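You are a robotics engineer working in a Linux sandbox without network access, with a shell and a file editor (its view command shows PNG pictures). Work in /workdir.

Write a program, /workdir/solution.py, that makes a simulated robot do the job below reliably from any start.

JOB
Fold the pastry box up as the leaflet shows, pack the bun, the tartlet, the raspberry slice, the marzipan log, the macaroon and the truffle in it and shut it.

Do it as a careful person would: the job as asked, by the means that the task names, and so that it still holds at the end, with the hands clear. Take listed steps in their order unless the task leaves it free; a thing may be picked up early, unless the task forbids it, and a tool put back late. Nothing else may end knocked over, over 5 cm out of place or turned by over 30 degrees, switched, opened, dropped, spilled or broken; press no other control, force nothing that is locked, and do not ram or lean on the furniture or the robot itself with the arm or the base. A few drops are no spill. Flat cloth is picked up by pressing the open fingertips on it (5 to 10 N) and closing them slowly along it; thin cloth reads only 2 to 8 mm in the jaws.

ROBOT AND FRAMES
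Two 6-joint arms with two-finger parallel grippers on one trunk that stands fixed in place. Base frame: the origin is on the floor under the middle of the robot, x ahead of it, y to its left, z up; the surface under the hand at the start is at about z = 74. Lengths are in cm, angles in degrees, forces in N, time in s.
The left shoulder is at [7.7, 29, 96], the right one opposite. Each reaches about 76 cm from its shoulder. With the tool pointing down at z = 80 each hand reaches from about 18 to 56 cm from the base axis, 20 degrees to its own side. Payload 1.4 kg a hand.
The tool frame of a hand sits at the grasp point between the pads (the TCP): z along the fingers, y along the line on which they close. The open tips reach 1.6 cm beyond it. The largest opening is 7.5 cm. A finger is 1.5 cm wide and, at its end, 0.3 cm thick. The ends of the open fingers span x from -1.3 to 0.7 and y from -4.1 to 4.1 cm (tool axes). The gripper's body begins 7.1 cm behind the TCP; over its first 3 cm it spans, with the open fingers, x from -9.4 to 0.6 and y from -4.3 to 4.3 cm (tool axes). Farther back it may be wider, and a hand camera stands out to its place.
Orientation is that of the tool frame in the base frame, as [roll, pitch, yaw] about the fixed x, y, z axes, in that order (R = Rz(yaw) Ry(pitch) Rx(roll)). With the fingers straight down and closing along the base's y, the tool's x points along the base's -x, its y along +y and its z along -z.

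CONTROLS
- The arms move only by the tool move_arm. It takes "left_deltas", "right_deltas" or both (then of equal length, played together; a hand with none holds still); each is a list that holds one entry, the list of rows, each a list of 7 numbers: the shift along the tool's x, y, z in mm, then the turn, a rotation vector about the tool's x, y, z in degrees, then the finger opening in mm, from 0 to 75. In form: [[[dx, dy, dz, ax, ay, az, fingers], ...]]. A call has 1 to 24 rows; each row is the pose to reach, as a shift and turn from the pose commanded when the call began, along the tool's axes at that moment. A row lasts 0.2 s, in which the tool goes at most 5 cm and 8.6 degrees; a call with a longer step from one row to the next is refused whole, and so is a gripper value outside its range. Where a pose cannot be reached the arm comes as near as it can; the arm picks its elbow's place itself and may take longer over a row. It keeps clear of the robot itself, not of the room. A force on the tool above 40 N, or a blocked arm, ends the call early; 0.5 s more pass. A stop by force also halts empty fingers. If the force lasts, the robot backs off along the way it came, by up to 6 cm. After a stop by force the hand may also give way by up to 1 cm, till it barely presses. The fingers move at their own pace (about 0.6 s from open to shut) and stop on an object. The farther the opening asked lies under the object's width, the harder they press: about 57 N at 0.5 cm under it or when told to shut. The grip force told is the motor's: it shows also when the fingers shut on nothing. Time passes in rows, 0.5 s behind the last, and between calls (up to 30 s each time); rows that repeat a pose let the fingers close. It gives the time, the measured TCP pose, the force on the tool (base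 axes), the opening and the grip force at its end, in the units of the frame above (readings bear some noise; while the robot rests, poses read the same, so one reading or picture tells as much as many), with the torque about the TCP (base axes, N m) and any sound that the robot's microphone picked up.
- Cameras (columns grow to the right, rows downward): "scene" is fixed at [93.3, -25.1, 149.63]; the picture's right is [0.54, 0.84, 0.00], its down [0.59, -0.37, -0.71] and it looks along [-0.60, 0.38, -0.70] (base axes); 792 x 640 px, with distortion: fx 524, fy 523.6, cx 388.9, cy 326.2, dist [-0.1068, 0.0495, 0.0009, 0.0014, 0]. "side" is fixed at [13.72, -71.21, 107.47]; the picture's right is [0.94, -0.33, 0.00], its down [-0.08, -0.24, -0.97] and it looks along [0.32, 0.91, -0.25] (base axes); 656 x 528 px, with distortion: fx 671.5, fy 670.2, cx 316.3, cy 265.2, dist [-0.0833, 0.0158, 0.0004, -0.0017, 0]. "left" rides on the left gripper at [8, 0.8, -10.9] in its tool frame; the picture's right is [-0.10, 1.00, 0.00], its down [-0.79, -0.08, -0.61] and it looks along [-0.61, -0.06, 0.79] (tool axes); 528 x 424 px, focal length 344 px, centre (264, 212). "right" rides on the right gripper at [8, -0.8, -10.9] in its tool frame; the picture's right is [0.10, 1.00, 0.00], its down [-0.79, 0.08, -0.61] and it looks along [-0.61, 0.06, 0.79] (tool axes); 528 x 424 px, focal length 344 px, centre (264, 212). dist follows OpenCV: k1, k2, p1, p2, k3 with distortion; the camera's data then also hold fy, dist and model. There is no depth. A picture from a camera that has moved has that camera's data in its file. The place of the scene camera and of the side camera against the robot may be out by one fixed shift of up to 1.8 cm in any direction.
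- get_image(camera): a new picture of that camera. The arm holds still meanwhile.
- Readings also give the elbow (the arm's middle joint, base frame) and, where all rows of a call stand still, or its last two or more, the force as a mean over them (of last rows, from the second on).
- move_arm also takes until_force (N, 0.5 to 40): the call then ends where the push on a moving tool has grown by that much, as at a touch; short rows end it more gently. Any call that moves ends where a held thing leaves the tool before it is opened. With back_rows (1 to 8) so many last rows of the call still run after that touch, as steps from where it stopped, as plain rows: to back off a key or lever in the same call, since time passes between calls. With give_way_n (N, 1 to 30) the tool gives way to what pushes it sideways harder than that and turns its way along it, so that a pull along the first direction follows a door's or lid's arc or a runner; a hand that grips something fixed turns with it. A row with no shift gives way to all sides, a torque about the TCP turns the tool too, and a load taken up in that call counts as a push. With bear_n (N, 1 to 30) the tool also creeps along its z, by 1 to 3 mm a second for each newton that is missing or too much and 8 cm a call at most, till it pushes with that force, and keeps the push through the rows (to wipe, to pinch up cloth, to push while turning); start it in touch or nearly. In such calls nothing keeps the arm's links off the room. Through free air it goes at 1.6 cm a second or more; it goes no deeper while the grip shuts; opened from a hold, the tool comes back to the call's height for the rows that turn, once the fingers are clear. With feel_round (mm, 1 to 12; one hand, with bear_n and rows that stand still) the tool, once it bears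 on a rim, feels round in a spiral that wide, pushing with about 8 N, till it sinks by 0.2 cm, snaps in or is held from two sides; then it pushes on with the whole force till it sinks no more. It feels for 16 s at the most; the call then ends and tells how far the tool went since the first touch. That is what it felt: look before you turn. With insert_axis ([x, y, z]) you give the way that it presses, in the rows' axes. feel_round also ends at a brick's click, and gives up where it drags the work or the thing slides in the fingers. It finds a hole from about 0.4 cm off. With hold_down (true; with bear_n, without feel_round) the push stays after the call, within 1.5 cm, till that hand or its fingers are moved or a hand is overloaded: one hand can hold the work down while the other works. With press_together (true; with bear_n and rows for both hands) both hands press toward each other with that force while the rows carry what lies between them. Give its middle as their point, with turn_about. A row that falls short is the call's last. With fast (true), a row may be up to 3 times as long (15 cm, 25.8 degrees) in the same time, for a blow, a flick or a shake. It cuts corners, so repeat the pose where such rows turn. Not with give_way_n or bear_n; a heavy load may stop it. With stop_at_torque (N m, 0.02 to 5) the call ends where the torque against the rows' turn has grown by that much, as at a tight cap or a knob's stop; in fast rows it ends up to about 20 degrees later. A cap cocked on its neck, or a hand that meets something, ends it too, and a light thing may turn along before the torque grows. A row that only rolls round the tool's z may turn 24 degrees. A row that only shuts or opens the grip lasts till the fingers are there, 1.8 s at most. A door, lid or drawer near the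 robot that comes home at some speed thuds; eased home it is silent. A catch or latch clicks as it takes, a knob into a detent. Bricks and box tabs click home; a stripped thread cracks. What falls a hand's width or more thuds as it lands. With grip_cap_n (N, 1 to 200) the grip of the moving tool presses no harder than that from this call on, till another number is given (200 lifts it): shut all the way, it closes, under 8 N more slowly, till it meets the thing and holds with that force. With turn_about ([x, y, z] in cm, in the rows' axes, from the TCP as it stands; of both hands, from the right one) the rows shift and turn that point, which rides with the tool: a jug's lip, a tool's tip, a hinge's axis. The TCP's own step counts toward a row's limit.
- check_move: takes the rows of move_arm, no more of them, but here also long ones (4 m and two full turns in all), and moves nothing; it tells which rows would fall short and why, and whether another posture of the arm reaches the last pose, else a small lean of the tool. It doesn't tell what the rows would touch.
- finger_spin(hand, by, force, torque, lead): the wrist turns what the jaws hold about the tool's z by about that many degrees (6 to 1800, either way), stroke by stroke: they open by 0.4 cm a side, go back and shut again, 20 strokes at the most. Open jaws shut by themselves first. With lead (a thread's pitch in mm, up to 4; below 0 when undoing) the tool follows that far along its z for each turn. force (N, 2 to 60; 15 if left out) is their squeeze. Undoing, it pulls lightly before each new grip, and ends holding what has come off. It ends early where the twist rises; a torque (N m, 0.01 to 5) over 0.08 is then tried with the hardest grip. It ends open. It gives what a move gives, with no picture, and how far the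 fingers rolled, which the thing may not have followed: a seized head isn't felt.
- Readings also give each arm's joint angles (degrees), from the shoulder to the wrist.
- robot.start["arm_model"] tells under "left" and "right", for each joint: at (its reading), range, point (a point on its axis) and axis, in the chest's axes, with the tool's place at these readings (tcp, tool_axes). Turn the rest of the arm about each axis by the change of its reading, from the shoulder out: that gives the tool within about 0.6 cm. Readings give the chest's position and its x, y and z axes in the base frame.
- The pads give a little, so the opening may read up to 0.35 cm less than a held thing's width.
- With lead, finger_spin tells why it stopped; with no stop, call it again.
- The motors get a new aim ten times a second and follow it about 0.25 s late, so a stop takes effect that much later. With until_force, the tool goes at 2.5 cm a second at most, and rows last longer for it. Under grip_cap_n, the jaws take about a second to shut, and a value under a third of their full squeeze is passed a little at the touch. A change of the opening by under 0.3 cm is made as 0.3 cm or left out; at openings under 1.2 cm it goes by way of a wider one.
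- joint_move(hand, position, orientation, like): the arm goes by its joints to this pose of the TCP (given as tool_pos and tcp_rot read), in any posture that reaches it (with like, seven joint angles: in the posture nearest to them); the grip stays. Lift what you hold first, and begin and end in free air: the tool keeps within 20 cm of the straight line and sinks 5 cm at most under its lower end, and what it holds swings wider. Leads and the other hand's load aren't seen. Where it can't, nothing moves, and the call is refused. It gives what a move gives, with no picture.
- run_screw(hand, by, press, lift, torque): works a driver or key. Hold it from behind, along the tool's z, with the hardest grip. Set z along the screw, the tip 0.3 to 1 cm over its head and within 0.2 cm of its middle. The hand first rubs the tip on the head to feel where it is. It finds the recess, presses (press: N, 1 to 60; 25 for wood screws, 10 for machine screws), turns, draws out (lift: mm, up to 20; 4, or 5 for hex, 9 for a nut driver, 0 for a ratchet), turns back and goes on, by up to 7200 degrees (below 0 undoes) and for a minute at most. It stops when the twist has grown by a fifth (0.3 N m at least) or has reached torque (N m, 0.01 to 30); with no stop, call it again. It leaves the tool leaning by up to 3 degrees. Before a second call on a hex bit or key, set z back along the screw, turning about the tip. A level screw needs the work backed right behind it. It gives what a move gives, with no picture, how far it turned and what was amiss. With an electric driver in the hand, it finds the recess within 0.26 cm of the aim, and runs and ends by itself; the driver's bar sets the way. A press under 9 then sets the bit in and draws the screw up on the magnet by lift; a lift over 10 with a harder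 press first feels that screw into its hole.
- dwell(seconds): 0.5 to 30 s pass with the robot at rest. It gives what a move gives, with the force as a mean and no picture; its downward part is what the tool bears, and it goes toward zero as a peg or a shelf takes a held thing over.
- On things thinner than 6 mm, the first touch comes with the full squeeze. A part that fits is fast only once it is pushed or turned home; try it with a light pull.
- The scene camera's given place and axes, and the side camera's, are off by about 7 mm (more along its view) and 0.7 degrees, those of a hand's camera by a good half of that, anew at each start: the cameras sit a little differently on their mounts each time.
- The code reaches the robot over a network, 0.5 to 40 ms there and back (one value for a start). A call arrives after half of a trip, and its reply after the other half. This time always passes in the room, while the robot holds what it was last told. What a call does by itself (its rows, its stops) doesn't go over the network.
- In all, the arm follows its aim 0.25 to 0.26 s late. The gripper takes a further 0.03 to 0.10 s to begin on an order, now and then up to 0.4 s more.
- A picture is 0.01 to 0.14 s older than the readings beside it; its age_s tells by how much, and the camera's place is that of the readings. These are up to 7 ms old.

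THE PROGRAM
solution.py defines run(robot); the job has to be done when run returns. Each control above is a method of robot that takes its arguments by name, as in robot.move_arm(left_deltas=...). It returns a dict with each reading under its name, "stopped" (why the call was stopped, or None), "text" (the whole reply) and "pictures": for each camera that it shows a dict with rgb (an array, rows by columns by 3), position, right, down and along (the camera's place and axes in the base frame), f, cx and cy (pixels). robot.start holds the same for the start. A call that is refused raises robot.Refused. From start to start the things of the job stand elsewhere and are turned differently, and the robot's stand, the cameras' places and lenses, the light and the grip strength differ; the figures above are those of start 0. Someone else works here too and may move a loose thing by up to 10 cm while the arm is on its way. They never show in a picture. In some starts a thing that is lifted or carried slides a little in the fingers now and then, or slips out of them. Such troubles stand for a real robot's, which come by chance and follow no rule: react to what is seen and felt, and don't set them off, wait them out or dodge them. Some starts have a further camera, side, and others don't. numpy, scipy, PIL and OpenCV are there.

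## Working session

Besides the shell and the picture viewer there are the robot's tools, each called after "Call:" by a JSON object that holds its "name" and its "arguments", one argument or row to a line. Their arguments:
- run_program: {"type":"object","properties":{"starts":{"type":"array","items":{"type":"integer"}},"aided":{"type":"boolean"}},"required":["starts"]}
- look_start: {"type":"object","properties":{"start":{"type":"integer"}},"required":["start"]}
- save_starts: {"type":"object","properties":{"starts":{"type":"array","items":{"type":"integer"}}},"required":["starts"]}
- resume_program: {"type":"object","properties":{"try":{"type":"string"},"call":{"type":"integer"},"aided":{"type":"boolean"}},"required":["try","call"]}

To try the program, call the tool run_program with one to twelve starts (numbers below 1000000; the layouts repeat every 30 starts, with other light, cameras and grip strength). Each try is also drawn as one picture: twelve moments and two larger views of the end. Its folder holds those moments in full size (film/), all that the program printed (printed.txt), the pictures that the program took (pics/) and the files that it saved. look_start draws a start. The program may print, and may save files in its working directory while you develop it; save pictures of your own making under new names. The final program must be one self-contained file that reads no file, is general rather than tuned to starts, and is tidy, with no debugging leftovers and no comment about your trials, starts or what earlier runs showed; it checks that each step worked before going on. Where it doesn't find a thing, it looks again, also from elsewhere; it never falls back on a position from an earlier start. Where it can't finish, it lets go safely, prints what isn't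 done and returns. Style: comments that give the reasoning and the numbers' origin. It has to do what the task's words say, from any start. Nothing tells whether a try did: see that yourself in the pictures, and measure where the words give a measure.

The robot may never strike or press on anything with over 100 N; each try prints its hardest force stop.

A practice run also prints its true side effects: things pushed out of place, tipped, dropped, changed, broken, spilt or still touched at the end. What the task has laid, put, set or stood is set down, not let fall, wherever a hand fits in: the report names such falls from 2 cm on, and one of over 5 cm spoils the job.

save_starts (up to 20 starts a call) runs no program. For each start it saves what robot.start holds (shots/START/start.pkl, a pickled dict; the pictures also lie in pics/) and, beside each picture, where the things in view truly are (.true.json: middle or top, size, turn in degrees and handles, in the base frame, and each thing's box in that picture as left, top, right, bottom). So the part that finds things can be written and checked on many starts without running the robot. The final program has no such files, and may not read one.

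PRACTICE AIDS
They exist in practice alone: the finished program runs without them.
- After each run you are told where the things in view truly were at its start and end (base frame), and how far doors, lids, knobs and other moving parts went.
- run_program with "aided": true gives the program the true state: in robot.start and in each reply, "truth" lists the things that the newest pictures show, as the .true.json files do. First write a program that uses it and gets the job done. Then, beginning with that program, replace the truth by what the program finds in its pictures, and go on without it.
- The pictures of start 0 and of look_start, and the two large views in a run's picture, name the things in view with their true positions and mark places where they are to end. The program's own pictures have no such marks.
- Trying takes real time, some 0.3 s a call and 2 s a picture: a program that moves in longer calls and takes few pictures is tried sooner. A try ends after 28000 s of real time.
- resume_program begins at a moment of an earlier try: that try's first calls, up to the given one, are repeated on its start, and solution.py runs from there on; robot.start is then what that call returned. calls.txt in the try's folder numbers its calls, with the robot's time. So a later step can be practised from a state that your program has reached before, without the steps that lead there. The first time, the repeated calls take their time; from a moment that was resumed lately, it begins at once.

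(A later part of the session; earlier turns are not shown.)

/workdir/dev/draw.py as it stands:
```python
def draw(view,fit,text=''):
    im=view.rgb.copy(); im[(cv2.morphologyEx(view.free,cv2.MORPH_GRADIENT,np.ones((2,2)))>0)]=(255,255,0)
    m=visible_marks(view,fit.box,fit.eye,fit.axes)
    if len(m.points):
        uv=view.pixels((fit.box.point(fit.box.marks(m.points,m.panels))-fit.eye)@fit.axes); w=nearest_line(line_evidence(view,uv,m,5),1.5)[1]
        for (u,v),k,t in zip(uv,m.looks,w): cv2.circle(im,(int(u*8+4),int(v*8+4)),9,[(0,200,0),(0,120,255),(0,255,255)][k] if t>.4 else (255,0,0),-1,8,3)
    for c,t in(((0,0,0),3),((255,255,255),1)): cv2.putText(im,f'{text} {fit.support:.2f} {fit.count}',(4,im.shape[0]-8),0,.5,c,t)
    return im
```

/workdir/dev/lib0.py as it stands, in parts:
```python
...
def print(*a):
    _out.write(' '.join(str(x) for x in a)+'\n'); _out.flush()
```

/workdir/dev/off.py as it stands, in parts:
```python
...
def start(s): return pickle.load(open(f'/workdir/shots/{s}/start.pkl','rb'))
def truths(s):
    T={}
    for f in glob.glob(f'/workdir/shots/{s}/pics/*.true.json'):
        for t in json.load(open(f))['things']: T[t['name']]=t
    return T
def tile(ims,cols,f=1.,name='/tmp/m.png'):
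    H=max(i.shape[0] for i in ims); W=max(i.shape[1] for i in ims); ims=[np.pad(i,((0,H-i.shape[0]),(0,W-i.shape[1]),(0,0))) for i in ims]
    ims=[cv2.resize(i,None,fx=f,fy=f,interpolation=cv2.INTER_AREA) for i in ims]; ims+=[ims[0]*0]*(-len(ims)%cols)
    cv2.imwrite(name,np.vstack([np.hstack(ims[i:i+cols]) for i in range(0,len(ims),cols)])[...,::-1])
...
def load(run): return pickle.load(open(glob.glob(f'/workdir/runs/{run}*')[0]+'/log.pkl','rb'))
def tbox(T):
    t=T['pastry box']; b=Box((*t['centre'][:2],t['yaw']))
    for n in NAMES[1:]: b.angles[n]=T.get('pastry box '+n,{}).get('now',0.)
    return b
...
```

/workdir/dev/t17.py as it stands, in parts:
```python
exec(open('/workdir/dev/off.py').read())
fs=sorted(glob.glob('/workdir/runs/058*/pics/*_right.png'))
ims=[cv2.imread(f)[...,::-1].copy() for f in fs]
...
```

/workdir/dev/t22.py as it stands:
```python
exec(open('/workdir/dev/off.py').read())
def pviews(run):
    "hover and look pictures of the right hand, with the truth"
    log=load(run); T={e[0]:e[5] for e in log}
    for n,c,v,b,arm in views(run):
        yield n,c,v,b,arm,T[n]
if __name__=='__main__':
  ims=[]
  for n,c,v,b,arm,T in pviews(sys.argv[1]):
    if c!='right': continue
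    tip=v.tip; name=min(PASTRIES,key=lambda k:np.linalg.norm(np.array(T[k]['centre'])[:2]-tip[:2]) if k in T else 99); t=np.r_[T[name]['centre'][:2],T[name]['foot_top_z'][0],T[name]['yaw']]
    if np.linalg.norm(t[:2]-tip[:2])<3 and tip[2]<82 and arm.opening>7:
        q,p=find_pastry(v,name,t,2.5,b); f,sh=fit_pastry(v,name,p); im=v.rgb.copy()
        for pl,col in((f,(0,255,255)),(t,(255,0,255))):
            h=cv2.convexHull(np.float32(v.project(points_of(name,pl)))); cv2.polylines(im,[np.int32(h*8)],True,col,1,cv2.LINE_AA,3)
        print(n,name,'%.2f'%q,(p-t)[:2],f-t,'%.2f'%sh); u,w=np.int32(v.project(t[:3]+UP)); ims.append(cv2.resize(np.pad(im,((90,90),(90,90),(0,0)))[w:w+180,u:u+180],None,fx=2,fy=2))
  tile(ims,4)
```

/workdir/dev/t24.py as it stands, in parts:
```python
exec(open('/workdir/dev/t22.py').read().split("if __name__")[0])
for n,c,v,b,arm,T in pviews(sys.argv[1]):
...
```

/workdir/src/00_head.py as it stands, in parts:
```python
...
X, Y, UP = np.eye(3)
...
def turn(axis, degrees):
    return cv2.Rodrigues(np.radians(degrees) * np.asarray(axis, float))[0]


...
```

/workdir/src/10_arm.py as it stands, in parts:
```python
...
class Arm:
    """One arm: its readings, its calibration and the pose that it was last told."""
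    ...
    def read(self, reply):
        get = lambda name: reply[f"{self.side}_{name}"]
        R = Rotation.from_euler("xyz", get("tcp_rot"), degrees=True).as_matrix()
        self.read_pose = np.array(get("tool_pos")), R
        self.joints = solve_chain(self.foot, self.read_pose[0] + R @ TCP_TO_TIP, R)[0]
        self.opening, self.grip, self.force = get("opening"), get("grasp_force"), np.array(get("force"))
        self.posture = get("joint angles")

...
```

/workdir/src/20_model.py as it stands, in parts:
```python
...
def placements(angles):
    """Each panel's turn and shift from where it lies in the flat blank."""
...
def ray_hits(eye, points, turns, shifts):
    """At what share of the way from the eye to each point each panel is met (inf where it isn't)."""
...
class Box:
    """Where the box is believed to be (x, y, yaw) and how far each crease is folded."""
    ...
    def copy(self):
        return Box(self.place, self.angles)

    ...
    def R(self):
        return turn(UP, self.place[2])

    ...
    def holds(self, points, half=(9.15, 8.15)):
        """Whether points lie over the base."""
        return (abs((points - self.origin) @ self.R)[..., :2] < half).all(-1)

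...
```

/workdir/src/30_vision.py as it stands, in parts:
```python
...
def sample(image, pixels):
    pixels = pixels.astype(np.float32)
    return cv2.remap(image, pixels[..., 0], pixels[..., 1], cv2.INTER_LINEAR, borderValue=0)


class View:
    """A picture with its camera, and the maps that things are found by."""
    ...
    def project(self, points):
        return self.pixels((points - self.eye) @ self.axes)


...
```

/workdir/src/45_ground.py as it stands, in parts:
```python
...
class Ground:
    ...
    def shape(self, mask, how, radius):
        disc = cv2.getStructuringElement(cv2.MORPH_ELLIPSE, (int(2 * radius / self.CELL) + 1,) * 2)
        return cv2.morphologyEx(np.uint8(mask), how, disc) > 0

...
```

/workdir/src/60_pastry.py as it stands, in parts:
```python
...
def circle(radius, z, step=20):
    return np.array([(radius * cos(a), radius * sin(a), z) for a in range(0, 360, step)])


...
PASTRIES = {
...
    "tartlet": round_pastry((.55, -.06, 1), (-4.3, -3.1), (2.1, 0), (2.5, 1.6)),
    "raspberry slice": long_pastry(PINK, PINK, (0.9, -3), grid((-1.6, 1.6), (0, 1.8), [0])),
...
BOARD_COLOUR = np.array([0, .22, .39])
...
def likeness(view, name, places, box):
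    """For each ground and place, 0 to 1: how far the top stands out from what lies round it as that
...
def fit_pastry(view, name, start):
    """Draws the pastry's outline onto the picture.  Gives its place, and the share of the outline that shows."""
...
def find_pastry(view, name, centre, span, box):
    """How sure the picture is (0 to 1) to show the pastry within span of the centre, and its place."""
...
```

```bash
cd /workdir; cat > dev/t25.py <<'E'
exec(open('/workdir/dev/t22.py').read().split("if __name__")[0])
ims=[]
for arg in sys.argv[1:]:
    run,name,ns=arg.split(':'); name=[k for k in PASTRIES if k.startswith(name)][0]; ns=list(map(int,ns.split(',')))
    S={e[0]:e[4] for e in load(run)}
    for n,c,v,b,arm,T in pviews(run):
        if n in ns or (n-1 in ns and c=='right' and 0):
            b=Box(S[n]['place'],S[n]['angles'])
            t=np.r_[T[name]['centre'][:2],T[name]['foot_top_z'][0],T[name]['yaw']]; q,p=find_pastry(v,name,t,2,b); p0=t if p is None or np.linalg.norm((p-t)[:2])>1.5 else p
            P_=PASTRIES[name]; R=turn(UP,p0[3]); sk=sample(v.colours,v.project(p0[:3]+P_.skin@R.T)[None])[0]; rg=np.median(sample(v.colours,v.project(p0[:3]+P_.ring@R.T)[None])[0],0)
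            print(run[-2:],n,name[:3],'%.2f'%q,None if p is None else (p-t).round(1),'ground',rg-BOARD_COLOUR,'needs',np.median(P_.colours.reshape(-1,3),0)-np.median(sk-rg,0),likeness(v,name,p0[None],b)[:,0],'%.2f'%fit_pastry(v,name,p0)[1])
            im=v.rgb[:330].copy(); cv2.putText(im,f'{run[-2:]} {n}',(5,18),0,.6,(255,0,0),2); cv2.circle(im,tuple(np.int32(v.project(t[:3]+UP))),3,(255,0,255),-1); ims.append(im)
tile(ims,3,.9)
E
ls runs/073_start56/pics | grep right.png | tail -24 | head -3;  ls runs/073_start41/pics | grep right.png | tail -24 | head -5; ls runs/073_start58/pics | grep right.png | awk -F_ '$1>718' | tr '\n' ' ' | sed 's/_right.png//g'
```

```text
902_right.png
926_right.png
929_right.png
771_right.png
774_right.png
788_right.png
790_right.png
792_right.png
1007 1009 1011 1014 1022 1028 1030 739 760 785 787 789 791 794 796 800 802 804 806 808 810 813 816 819 821 824 826 828 831 834 837 840 843 846 849 862 864 866 869 884 887 889 891 893 895 898 900 904 906 908 910 912 914 916 919 921 924 938 940 943 956 958 960 962 964 967 969 973 975 977 979 981 983 985 987 990 993 996 
```

```bash
cd /workdir; cat > dev/pics.py <<'E'
exec(open('/workdir/dev/off.py').read())
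print(*[f"{e[0]}{e[2]['camera'][0]}" for e in load(sys.argv[1]) if e[1]=='get_image' and int(sys.argv[2])<=e[0]<=int(sys.argv[3])])
E
python dev/pics.py 073_start56 857 872; python dev/pics.py 073_start41 727 742; python dev/pics.py 073_start58 718 965
```

```text
857l 860r 862r 864r 866r 868r 870r 872r
727r 729r 731r 733r 736r 739r 742r
718l 722r 724r 726r 728r 731r 733r 737r 739r 741r 743r 745r 747r 749r 752r 755r 757r 760r 762r 764r 767r 770r 773r 776r 779r 782r 785r 792s 798r 800r 802r 805r 813s 820r 823r 825r 827r 829r 831r 834r 836r 840r 842r 844r 846r 848r 850r 852r 855r 857r 860r 867s 873r 875r 878r 885s 891r 893r 895r 897r 899r 902r 904r 908r 910r 912r 914r 916r 918r 920r 922r 925r 928r 931r 936s 942r 944r 946r 949r 956s 957r 963r 965r
```

```bash
cd /workdir; python dev/t25.py 073_start56:bun:860,862 073_start41:tar:729,731 073_start58:bun:722,764,767,798 073_start58:tar:820 073_start58:ras:873,825 073_start58:mac:942
```

```text
56 860 bun 0.00 None ground [3.89 0.12 0.58] needs [0.06 0.17 0.51] [-0. -0. -0.  0.] 0.24
56 862 bun 0.00 None ground [ 0.   -0.22 -0.39] needs [0.4  0.15 0.38] [ 0.  0. -0.  0.] 0.00
41 729 tar 0.00 None ground [ 0.   -0.22 -0.39] needs [ 0.55 -0.06  1.  ] [ 0. -0.  0.  0.] 0.00
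41 731 tar 0.00 None ground [ 0.   -0.22 -0.39] needs [ 0.55 -0.06  1.  ] [ 0. -0.  0.  0.] 0.00
58 722 bun 0.00 None ground [ 3.72 -0.06 -0.05] needs [0.06 0.14 0.33] [ 0. -0.  0. -0.] 0.01
58 764 bun 0.30 [-0.9  0.2  0.  89. ] ground [ 4.13 -0.09 -0.14] needs [-0.01 -0.03 -0.02] [0.34 0.03 0.   0.  ] 0.81
58 767 bun 0.07 [-0.   0.6 -0.8 89. ] ground [ 4.31 -0.15 -0.24] needs [ 0.36 -0.09  0.03] [ 0.03  0.14 -0.   -0.  ] 0.54
58 798 bun 0.09 [-0.6  0.5  0.  21. ] ground [3.29 0.13 0.98] needs [-0.27  0.1   0.44] [ 0.   -0.    0.    0.07] 0.89
58 820 tar 0.00 None ground [3.2  0.12 0.87] needs [-0.06  0.09 -0.19] [ 0.   -0.    0.01  0.05] 1.00
58 825 ras 0.00 None ground [ 3.51 -0.34 -0.31] needs [ 1.04  0.11 -0.54] [-0. -0. -0. -0.] 0.00
58 873 ras 0.39 [ -0.7   0.4   0.  181.2] ground [2.77 0.2  0.92] needs [-0.75  0.1   0.84] [ 0.   -0.    0.    0.11] 0.94
58 942 mac 0.00 None ground [2.69 0.2  0.94] needs [ 0.03  0.05 -0.02] [ 0.   -0.    0.01  0.04] 0.71
```

View /tmp/m.png

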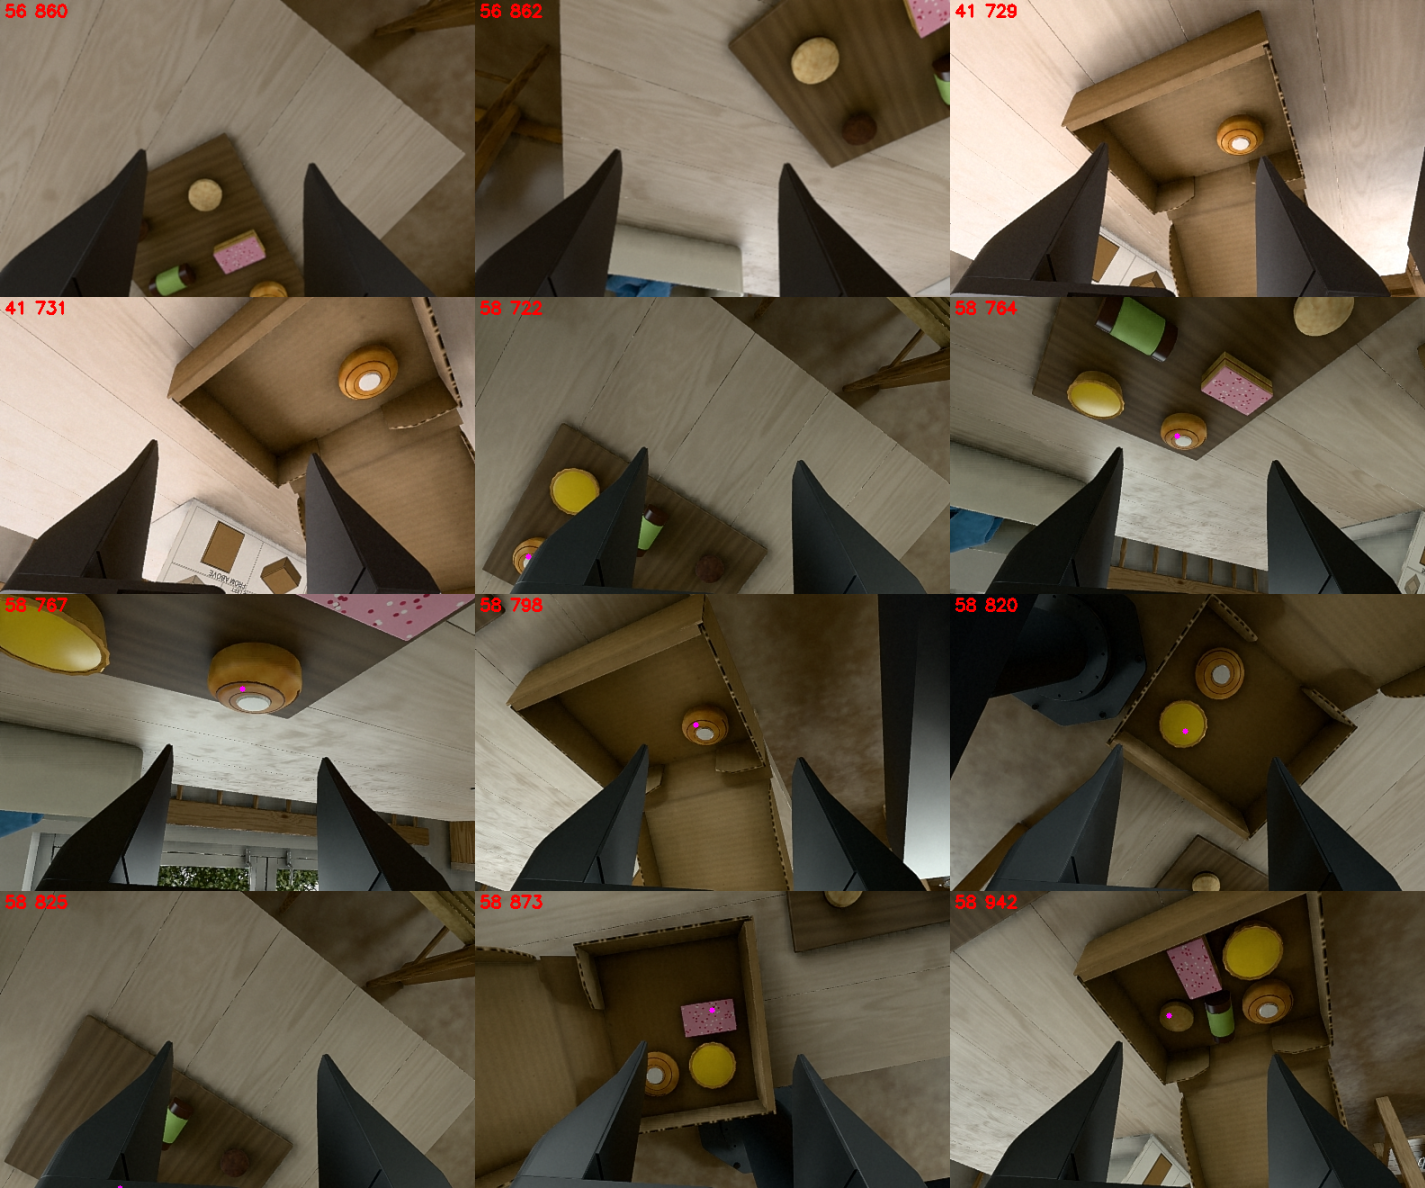

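```bash
cd /workdir; cat > dev/pdata.py <<'E'
# pastry pictures with truth -> /tmp/pdata.pkl : (tag, picture, eye, axes, free, box place, {name: place})
exec(open('/workdir/dev/t22.py').read().split("if __name__")[0])
D=[]
def add(tag,v,b,T,shift=0):
    P={}
    for n in PASTRIES:
        if n not in T: continue
        t=np.r_[T[n]['centre'][:2],T[n]['foot_top_z'][0],T[n]['yaw']]
        if t[2]<75.2: P[n]=t
    vis={n:t for n,t in P.items() if sample(v.free,v.project(t[:3]+circle(PASTRIES[n].width/2+.8,1.2))[None]).min()>.9 and (t[:3]-v.eye)@v.axes[:,2]>5}
    if b is not None and b.angles['left side']>45:
        vis={n:t for n,t in vis.items() if np.isinf(np.where((h:=ray_hits((v.eye-b.origin)@b.R,(t[:3]+circle(1.5,1.9,60)-b.origin)@b.R,*placements(b.angles)))<1,h,np.inf)).all()}
    if vis: D.append((tag,{k:x for k,x in v.picture.items()},v.eye,v.axes,np.packbits(v.free>.5),b.place,P,list(vis)))
for s in range(30):
    st=start(s); A=[Arm(h,st) for h in('left','right')]; T=truths(s); b=tbox(T)
    add(f's{s}r',View(st['pictures']['right'],A[1],A[:1]),b,T); add(f's{s}s',View(st['pictures']['scene'],None,A),b,T)
for run in sys.argv[1:]:
    S={e[0]:e[4] for e in load(run)}; k=0
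    for n,c,v,b,arm,T in pviews(run):
        if c=='right' and arm.opening>7 and S[n] and S[n]['angles']['back wall']>20: add(f'{run[-2:]}:{n}',v,Box(S[n]['place'],S[n]['angles']),T)
pickle.dump(D,open('/tmp/pdata.pkl','wb')); print(len(D))
E
python dev/pdata.py 072 073_start56 073_start41 073_start58 073_start59
cat > dev/pload.py <<'E'
exec(open('/workdir/dev/off.py').read())
def pdata(which=lambda t:True):
    for tag,pic,eye,axes,free,bp,P,vis in pickle.load(open('/tmp/pdata.pkl','rb')):
        if not which(tag): continue
        v=View(pic,None,(),(eye,axes)); v.free=np.unpackbits(free).reshape(v.rgb.shape[:2]).astype(np.float32)
        yield tag,v,Box(bp),P,vis
E
cat > dev/t26.py <<'E'
exec(open('/workdir/dev/pload.py').read())
R=[]
for tag,v,b,P,vis in pdata():
    im=cv2.GaussianBlur(v.rgb.astype(np.float32),(0,0),.9)
    for n in vis:
        c=[fit_pastry(v,n,P[n]+[dx,dy,0,0]) for dx,dy in ((0,0),(1,0),(-1,0),(0,1),(0,-1))]; p,sh=max(c,key=lambda x:x[1])
        if sh<.8: continue
        Q=PASTRIES[n]; Rr=turn(UP,p[3]); sk=sample(im,v.project(p[:3]+Q.skin@Rr.T)[None])[0]; rg=sample(im,v.project(p[:3]+Q.ring@Rr.T)[None])[0]
        R.append((tag,n,bool(b.holds(p[:3])),sk,rg))
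pickle.dump(R,open('/tmp/pcol.pkl','wb'))
E
python dev/t26.py; cat > dev/t27.py <<'E'
exec(open('/workdir/dev/off.py').read())
R=pickle.load(open('/tmp/pcol.pkl','rb'))
def f(c,k):
    r,g,b=np.log(c+k).T; return np.stack([(r+g+b)/3,r-g,g-b],-1)
for k in (4,30):
  print('offset',k)
  for n in PASTRIES:
    for box in (False,True):
        S=[(np.median(f(sk,k)[3:15] if 'log' in n else f(sk,k),0),np.median(f(rg,k),0)) for t,m,bx,sk,rg in R if m==n and bx==box]
        if not S: continue
        S=np.array(S); d=S[:,0]-S[:,1]
        print(' ',n[:4],'box' if box else '   ',len(S),'abs',S[:,0,1:].mean(0),'sd',S[:,0,1:].std(0),'| rel',d.mean(0),'sd',d.std(0),'| ground',S[:,1].mean(0),S[:,1].std(0))
E
python dev/t27.py
```

```text
148
offset 4
  bun     31 abs [0.34 0.8 ] sd [0.04 0.16] | rel [0.59 0.07 0.22] sd [0.13 0.05 0.17] | ground [4.05 0.27 0.58] [0.24 0.06 0.2 ]
  bun box 13 abs [0.41 1.01] sd [0.02 0.19] | rel [0.5  0.11 0.26] sd [0.3  0.06 0.25] | ground [3.87 0.3  0.75] [0.55 0.06 0.35]
  tart     36 abs [0.17 1.48] sd [0.04 0.44] | rel [ 0.66 -0.08  0.91] sd [0.14 0.04 0.34] | ground [4.08 0.25 0.57] [0.28 0.06 0.25]
  tart box 6 abs [0.18 2.47] sd [0.01 0.23] | rel [ 0.98 -0.2   1.23] sd [0.23 0.06 0.06] | ground [3.   0.38 1.24] [0.45 0.06 0.27]
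  rasp     40 abs [ 0.34 -0.1 ] sd [0.03 0.02] | rel [ 1.11  0.09 -0.66] sd [0.19 0.03 0.21] | ground [4.   0.26 0.56] [0.3  0.06 0.21]
  rasp box 4 abs [ 0.39 -0.1 ] sd [0.03 0.02] | rel [ 1.7  -0.   -1.23] sd [0.27 0.02 0.2 ] | ground [3.21 0.39 1.13] [0.55 0.04 0.22]
  marz     24 abs [-0.2   0.58] sd [0.03 0.07] | rel [ 0.79 -0.4   0.12] sd [0.17 0.06 0.14] | ground [4.08 0.2  0.47] [0.33 0.06 0.19]
  marz box 5 abs [-0.2  0.8] sd [0.03 0.17] | rel [ 1.29 -0.57 -0.33] sd [0.14 0.06 0.08] | ground [3.18 0.37 1.13] [0.45 0.05 0.21]
  maca     30 abs [0.16 0.38] sd [0.02 0.05] | rel [ 0.95 -0.08 -0.18] sd [0.27 0.04 0.19] | ground [3.96 0.24 0.56] [0.37 0.05 0.22]
  maca box 4 abs [0.26 0.84] sd [0.02 0.25] | rel [ 1.28 -0.16 -0.52] sd [0.19 0.01 0.25] | ground [2.86 0.42 1.36] [0.22 0.01 0.08]
  truf     54 abs [0.46 0.58] sd [0.04 0.19] | rel [-0.46  0.25  0.1 ] sd [0.22 0.06 0.18] | ground [4.02 0.22 0.48] [0.39 0.05 0.19]
  truf box 1 abs [0.61 0.78] sd [0. 0.] | rel [-0.13  0.25 -0.25] sd [0. 0. 0.] | ground [3.27 0.37 1.03] [0. 0. 0.]
offset 30
  bun     31 abs [0.29 0.6 ] sd [0.03 0.09] | rel [0.44 0.09 0.24] sd [0.08 0.03 0.09] | ground [4.44 0.19 0.36] [0.16 0.04 0.1 ]
  bun box 13 abs [0.33 0.67] sd [0.02 0.07] | rel [0.33 0.12 0.28] sd [0.15 0.02 0.09] | ground [4.36 0.21 0.4 ] [0.3  0.01 0.08]
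  tart     36 abs [0.15 1.08] sd [0.03 0.27] | rel [ 0.53 -0.03  0.73] sd [0.1  0.02 0.24] | ground [4.47 0.18 0.36] [0.18 0.04 0.12]
  tart box 6 abs [0.15 1.34] sd [0.01 0.03] | rel [ 0.63 -0.06  0.91] sd [0.08 0.   0.06] | ground [3.91 0.2  0.43] [0.22 0.01 0.06]
  rasp     40 abs [ 0.3  -0.09] sd [0.03 0.02] | rel [ 0.84  0.11 -0.43] sd [0.12 0.02 0.1 ] | ground [4.42 0.19 0.34] [0.2  0.04 0.1 ]
  rasp box 4 abs [ 0.32 -0.08] sd [0.01 0.02] | rel [ 1.08  0.1  -0.53] sd [0.13 0.03 0.08] | ground [4.02 0.23 0.45] [0.26 0.02 0.06]
  marz     24 abs [-0.17  0.48] sd [0.03 0.04] | rel [ 0.59 -0.31  0.19] sd [0.1  0.03 0.06] | ground [4.47 0.14 0.29] [0.22 0.04 0.09]
  marz box 5 abs [-0.16  0.59] sd [0.02 0.08] | rel [ 0.76 -0.37  0.14] sd [0.1  0.01 0.11] | ground [4.   0.21 0.45] [0.21 0.02 0.07]
  maca     30 abs [0.14 0.31] sd [0.02 0.03] | rel [ 0.7  -0.03 -0.02] sd [0.16 0.02 0.07] | ground [4.39 0.17 0.33] [0.24 0.04 0.09]
  maca box 4 abs [0.2  0.53] sd [0.  0.1] | rel [ 0.68 -0.02  0.07] sd [0.17 0.02 0.17] | ground [3.86 0.22 0.46] [0.1  0.02 0.07]
  truf     54 abs [0.29 0.28] sd [0.03 0.07] | rel [-0.28  0.14 -0.  ] sd [0.15 0.03 0.08] | ground [4.43 0.15 0.29] [0.25 0.04 0.08]
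  truf box 1 abs [0.32 0.25] sd [0. 0.] | rel [-0.07  0.11 -0.21] sd [0. 0. 0.] | ground [4.   0.22 0.45] [0. 0. 0.]
```

```bash
cd /workdir; wc -l src/*.py; ls dev; cat src/60_pastry.py
```

```text
    73 src/00_head.py
   268 src/10_arm.py
   146 src/20_model.py
   261 src/30_vision.py
    60 src/40_calibrate.py
    67 src/45_ground.py
    80 src/50_plan.py
   474 src/55_fold.py
   132 src/60_pastry.py
   120 src/65_pack.py
   435 src/70_job.py
    25 src/80_run.py
  2141 total
build.py
cal1.py
cal2.py
cal3.py
cals.py
cmds.py
draw.py
dv.py
e1.py
e10.py
e11.py
e2.py
e3.py
e4.py
e5.py
e6.py
e7.py
e8.py
e9.py
ed.py
feas.py
feas2.py
fitk.py
fr.py
kin0.py
l.sh
lag.py
latch.py
lib0.py
lib1.py
lib2.py
lk.py
looks.py
mont.py
off.py
old_50_fold.py
old_xlib.py
pdata.py
pics.py
pinches.py
pload.py
rect0.py
rect1.py
rect2.py
s.sh
stops.py
sum.py
t1.py
t10.py
t11.py
t12.py
t13.py
t14.py
t15.py
t16.py
t17.py
t18.py
t19.py
t2.py
t20.py
t21.py
t22.py
t23.py
t24.py
t25.py
t26.py
t27.py
t3.py
t4.py
t5.py
t6.py
t7.py
t8.py
t9.py
top.py
top2.py
vis0.py
wrap.py
x1.py
x2.py
x3.py
x4.py
x5.py
x6.py
x7.py
x8.py
x9.py
x_shut057.py
x_tuck046.py
xlib.py
# ------------------------------------------------------------------------------------ the pastries

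def circle(radius, z, step=20):
    return np.array([(radius * cos(a), radius * sin(a), z) for a in range(0, 360, step)])


# A pastry has points that span its shape, points on its top with their colours, and points round it,
# all from the middle of its foot with x along it.  A colour is log brightness, log(red / green) and
# log(green / blue), less those of the board, which takes out the camera's cast.
Pastry = namedtuple("Pastry", "width slot shape skin colours ring")


def round_pastry(colour, slot, *profile):
    radius = max(r for r, _ in profile)
    return Pastry(2 * radius, slot, np.concatenate([circle(*ring) for ring in profile]),
                  np.r_[circle(0.45 * radius, 1.9, 60), circle(0.75 * radius, 1.6, 30)], np.array(colour), circle(radius + 0.7, 1.3, 24))


def long_pastry(colour, ends, slot, section):
    """5.4 cm long, with the given cross section."""
    half, top = section.max(0)[:2]
    skin = grid((-2.25, -1.2, -0.4, 0.4, 1.2, 2.25), np.array([-0.65, 0, 0.65]) * half, [0.9 * top])
    ring = np.r_[grid((-2.2, -1.1, 0, 1.1, 2.2), (-half - 0.7, half + 0.7), [1.5]), grid((-3.4, 3.4), (-1, 0, 1), [1.5])]
    return Pastry(2 * half, slot, np.array([(x, y, z) for x in (-2.7, 2.7) for y, z, _ in section]),
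                  skin, np.where(abs(skin[:, :1]) > 2, ends, colour), ring)


PINK, CHOCOLATE = (1, .11, -.55), (-.7, .28, .2)
# The slots leave a finger's room between the pastries, and keep them clear of the lid's wings and flap.
PASTRIES = {
    "bun": round_pastry((.4, .15, .38), (-4.3, 3), (2.2, 0), (2.5, .5), (2.4, 1.2), (1.7, 1.8), (.9, 2)),
    "tartlet": round_pastry((.55, -.06, 1), (-4.3, -3.1), (2.1, 0), (2.5, 1.6)),
    "raspberry slice": long_pastry(PINK, PINK, (0.9, -3), grid((-1.6, 1.6), (0, 1.8), [0])),
    "marzipan log": long_pastry((.55, -.42, .22), CHOCOLATE, (0.6, 3.4), (circle(1, 0, 30) + Y) * [1.3, 1.1, 0]),
    "macaroon": round_pastry((.95, -.07, -.13), (5.2, 2), (1.9, 0), (1.9, .9), (1.4, 1.7), (.5, 2.2)),
    "truffle": round_pastry(CHOCOLATE, (5.4, -3.3), (1.1, 0), (1.65, .7), (1.55, 1.4), (.7, 2.1)),
}
LONG = "raspberry slice", "marzipan log"
BOARD_TOP = TABLE + 0.8
BOARD_COLOUR = np.array([0, .22, .39])
# What a pastry may lie on: the board, the table, the box's floor in the light and in the shade of a wall.
GROUNDS = np.array([(0, 0, 0), (.92, -.15, -.34), (-.1, .03, .15), (-.6, .07, .48)])
LEVELS = np.array([BOARD_TOP, TABLE, TABLE + 2 * HALF_CARD, TABLE + 2 * HALF_CARD])
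SURE = 0.13                      # other things score 0.11 at most
SHADE = np.array([-0.9, 0.07, 0.3])


def points_of(name, place):
    """A pastry's shape at a place: x, y, z of its foot, and yaw."""
    return place[:3] + PASTRIES[name].shape @ turn(UP, place[3]).T


def likeness(view, name, places, box):
    """For each ground and place, 0 to 1: how far the top stands out from what lies round it as that
    pastry's would from that ground.  The board is the likeliest."""
    pastry, turns = PASTRIES[name], yaw_turns(-places[:, 3])
    skin, ring = (view.project(places[:, None, :3] + points @ turns) for points in (pastry.skin, pastry.ring))
    clear = sample(view.free, ring).mean(1) * sample(view.free, skin).mean(1)
    skin, ring = sample(view.colours, skin), sample(view.colours, ring)
    ground, main, scores = np.median(ring, 1)[:, None], np.median(pastry.colours.reshape(-1, 3), 0), []
    boxed = box.holds(places[:, :3])
    for other, odds in zip(GROUNDS, (~boxed, 0.7 * ~boxed, boxed, boxed)):
        def like(patch, colour):
            slack = np.array([0.4, 0.075, 0.2]) + abs(colour) * [0.1, 0.15, 0.25]         # glare washes colours out
            return np.exp(-0.5 * (((patch - ground - colour + other) / slack) ** 2).sum(2)).mean(1)

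        cast = ((ground[:, 0] - BOARD_COLOUR - other)[:, 1:] / [0.15, 0.3]) ** 2
        scores.append(odds * (like(skin, pastry.colours) - like(ring, main)) * np.exp(-0.5 * cast.sum(1)) * clear)
    return np.array(scores)


def outline_evidence(view, name, place, uv, normals, reach):
    """How much each pixel within reach along each normal looks like a pastry's edge: a sharp change of
    colour with ground outside it, be that in the light, in the pastry's shade, or the table beyond."""
    ring = view.project(place[:3] + PASTRIES[name].ring @ turn(UP, place[3]).T)[None]
    ground = np.median(sample(view.colours, ring)[0][np.argsort(-sample(view.free, ring)[0], kind="stable")[:11]], 0)
    lines = uv[:, None] + np.arange(-reach - 2, reach + 3)[None, :, None] * normals[:, None]
    colours, free = sample(view.colours, lines), sample(view.free, lines)
    inside, outside = colours[:, :-4], colours[:, 4:]
    apart = lambda a, b: (((a - b) / [0.3, 0.08, 0.22]) ** 2).sum(-1)
    off = lambda a: np.min([apart(a, ground + other) for other in (0, SHADE / 2, SHADE, GROUNDS[1])], 0)
    strength = np.float32(apart(inside, outside) * (off(inside) > off(outside)) / (1 + (off(outside) / 4) ** 2))
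    peak = cv2.dilate(strength, np.ones((1, 7), np.uint8))
    return strength ** 2 / ((1 + peak) * (peak + 1e-6)) * (free[:, 4:] > 0.9), free[:, reach + 2] > 0.9


def fit_pastry(view, name, start):
    """Draws the pastry's outline onto the picture.  Gives its place, and the share of the outline that shows."""
    place, spread = start.copy(), np.array([0.7, 0.7, 0.5, 10])
    scale = view.picture["f"] / np.linalg.norm(place[:3] - view.eye)
    for blur in np.array([0.4, 0.3, 0.25, 0.2, 0.15, 0.12]) * scale:
        hull = cv2.convexHull(np.float32(view.project(points_of(name, place))), returnPoints=False)[:, 0]

        def outline(at):
            corners = view.project(points_of(name, at)[hull])
            sides = np.roll(corners, -1, 0) - corners
            return (corners[:, None] + sides[:, None] * np.arange(0.1, 1, 0.2)[:, None]).reshape(-1, 2), sides.repeat(5, 0) / 5

        uv, sides = outline(place)
        lengths = np.linalg.norm(sides, axis=1) + 1e-9
        normals = np.c_[sides[:, 1], -sides[:, 0]] / lengths[:, None]
        evidence, free = outline_evidence(view, name, place, uv, normals, int(3 * blur))
        offsets, trust = nearest_line(evidence, blur)
        J = np.array([((outline(place + 0.01 * e)[0] - uv) * normals).sum(1) for e in np.eye(4)]).T / 0.01
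        weights = trust * lengths / scale / (2 * blur ** 2)
        place += np.linalg.solve(np.diag(spread ** -2.0) + J.T @ (J * weights[:, None]),
                                 (start - place) / spread ** 2 + J.T @ (weights * offsets)) * [1, 1, 1, name in LONG]
    return place, lengths @ (trust > 0.55) / max(lengths @ free, 0.7 * lengths.sum())


def at_level(view, place, level):
    """One picture tells the line of sight well and the range poorly, so the range is taken from the level."""
    ray = place[:3] + UP - view.eye
    return np.r_[place[:3] + ray * (level - place[2]) / ray[2], place[3]]


def find_pastry(view, name, centre, span, box):
    """How sure the picture is (0 to 1) to show the pastry within span of the centre, and its place."""
    long, found = name in LONG, [(0, None)]
    places = grid(*[c + np.arange(-span, span, 0.7) for c in centre[:2]], [BOARD_TOP], range(0, 180, 45) if long else [0])
    places = places[sample(view.free, view.project(places[:, :3] + UP)[:, None])[:, 0] > 0.9]
    scores = likeness(view, name, places, box).max(0) if len(places) else [0]
    while len(found) < 4 and max(scores) > 0.08:
        near = places[scores.argmax()] + grid(*[np.linspace(-1, 1, 9)] * 2, [0], range(0, 180, 6) if long else [0])
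        odds = likeness(view, name, near, box)
        ground, best = np.unravel_index(odds.argmax(), odds.shape)
        place, shown = fit_pastry(view, name, at_level(view, near[best], LEVELS[ground]))
        found.append((odds.max() * shown, at_level(view, place, LEVELS[ground])))
        scores[np.linalg.norm((places - near[best])[:, :2], axis=1) < 3.5] = 0
    return max(found, key=lambda item: item[0])
```

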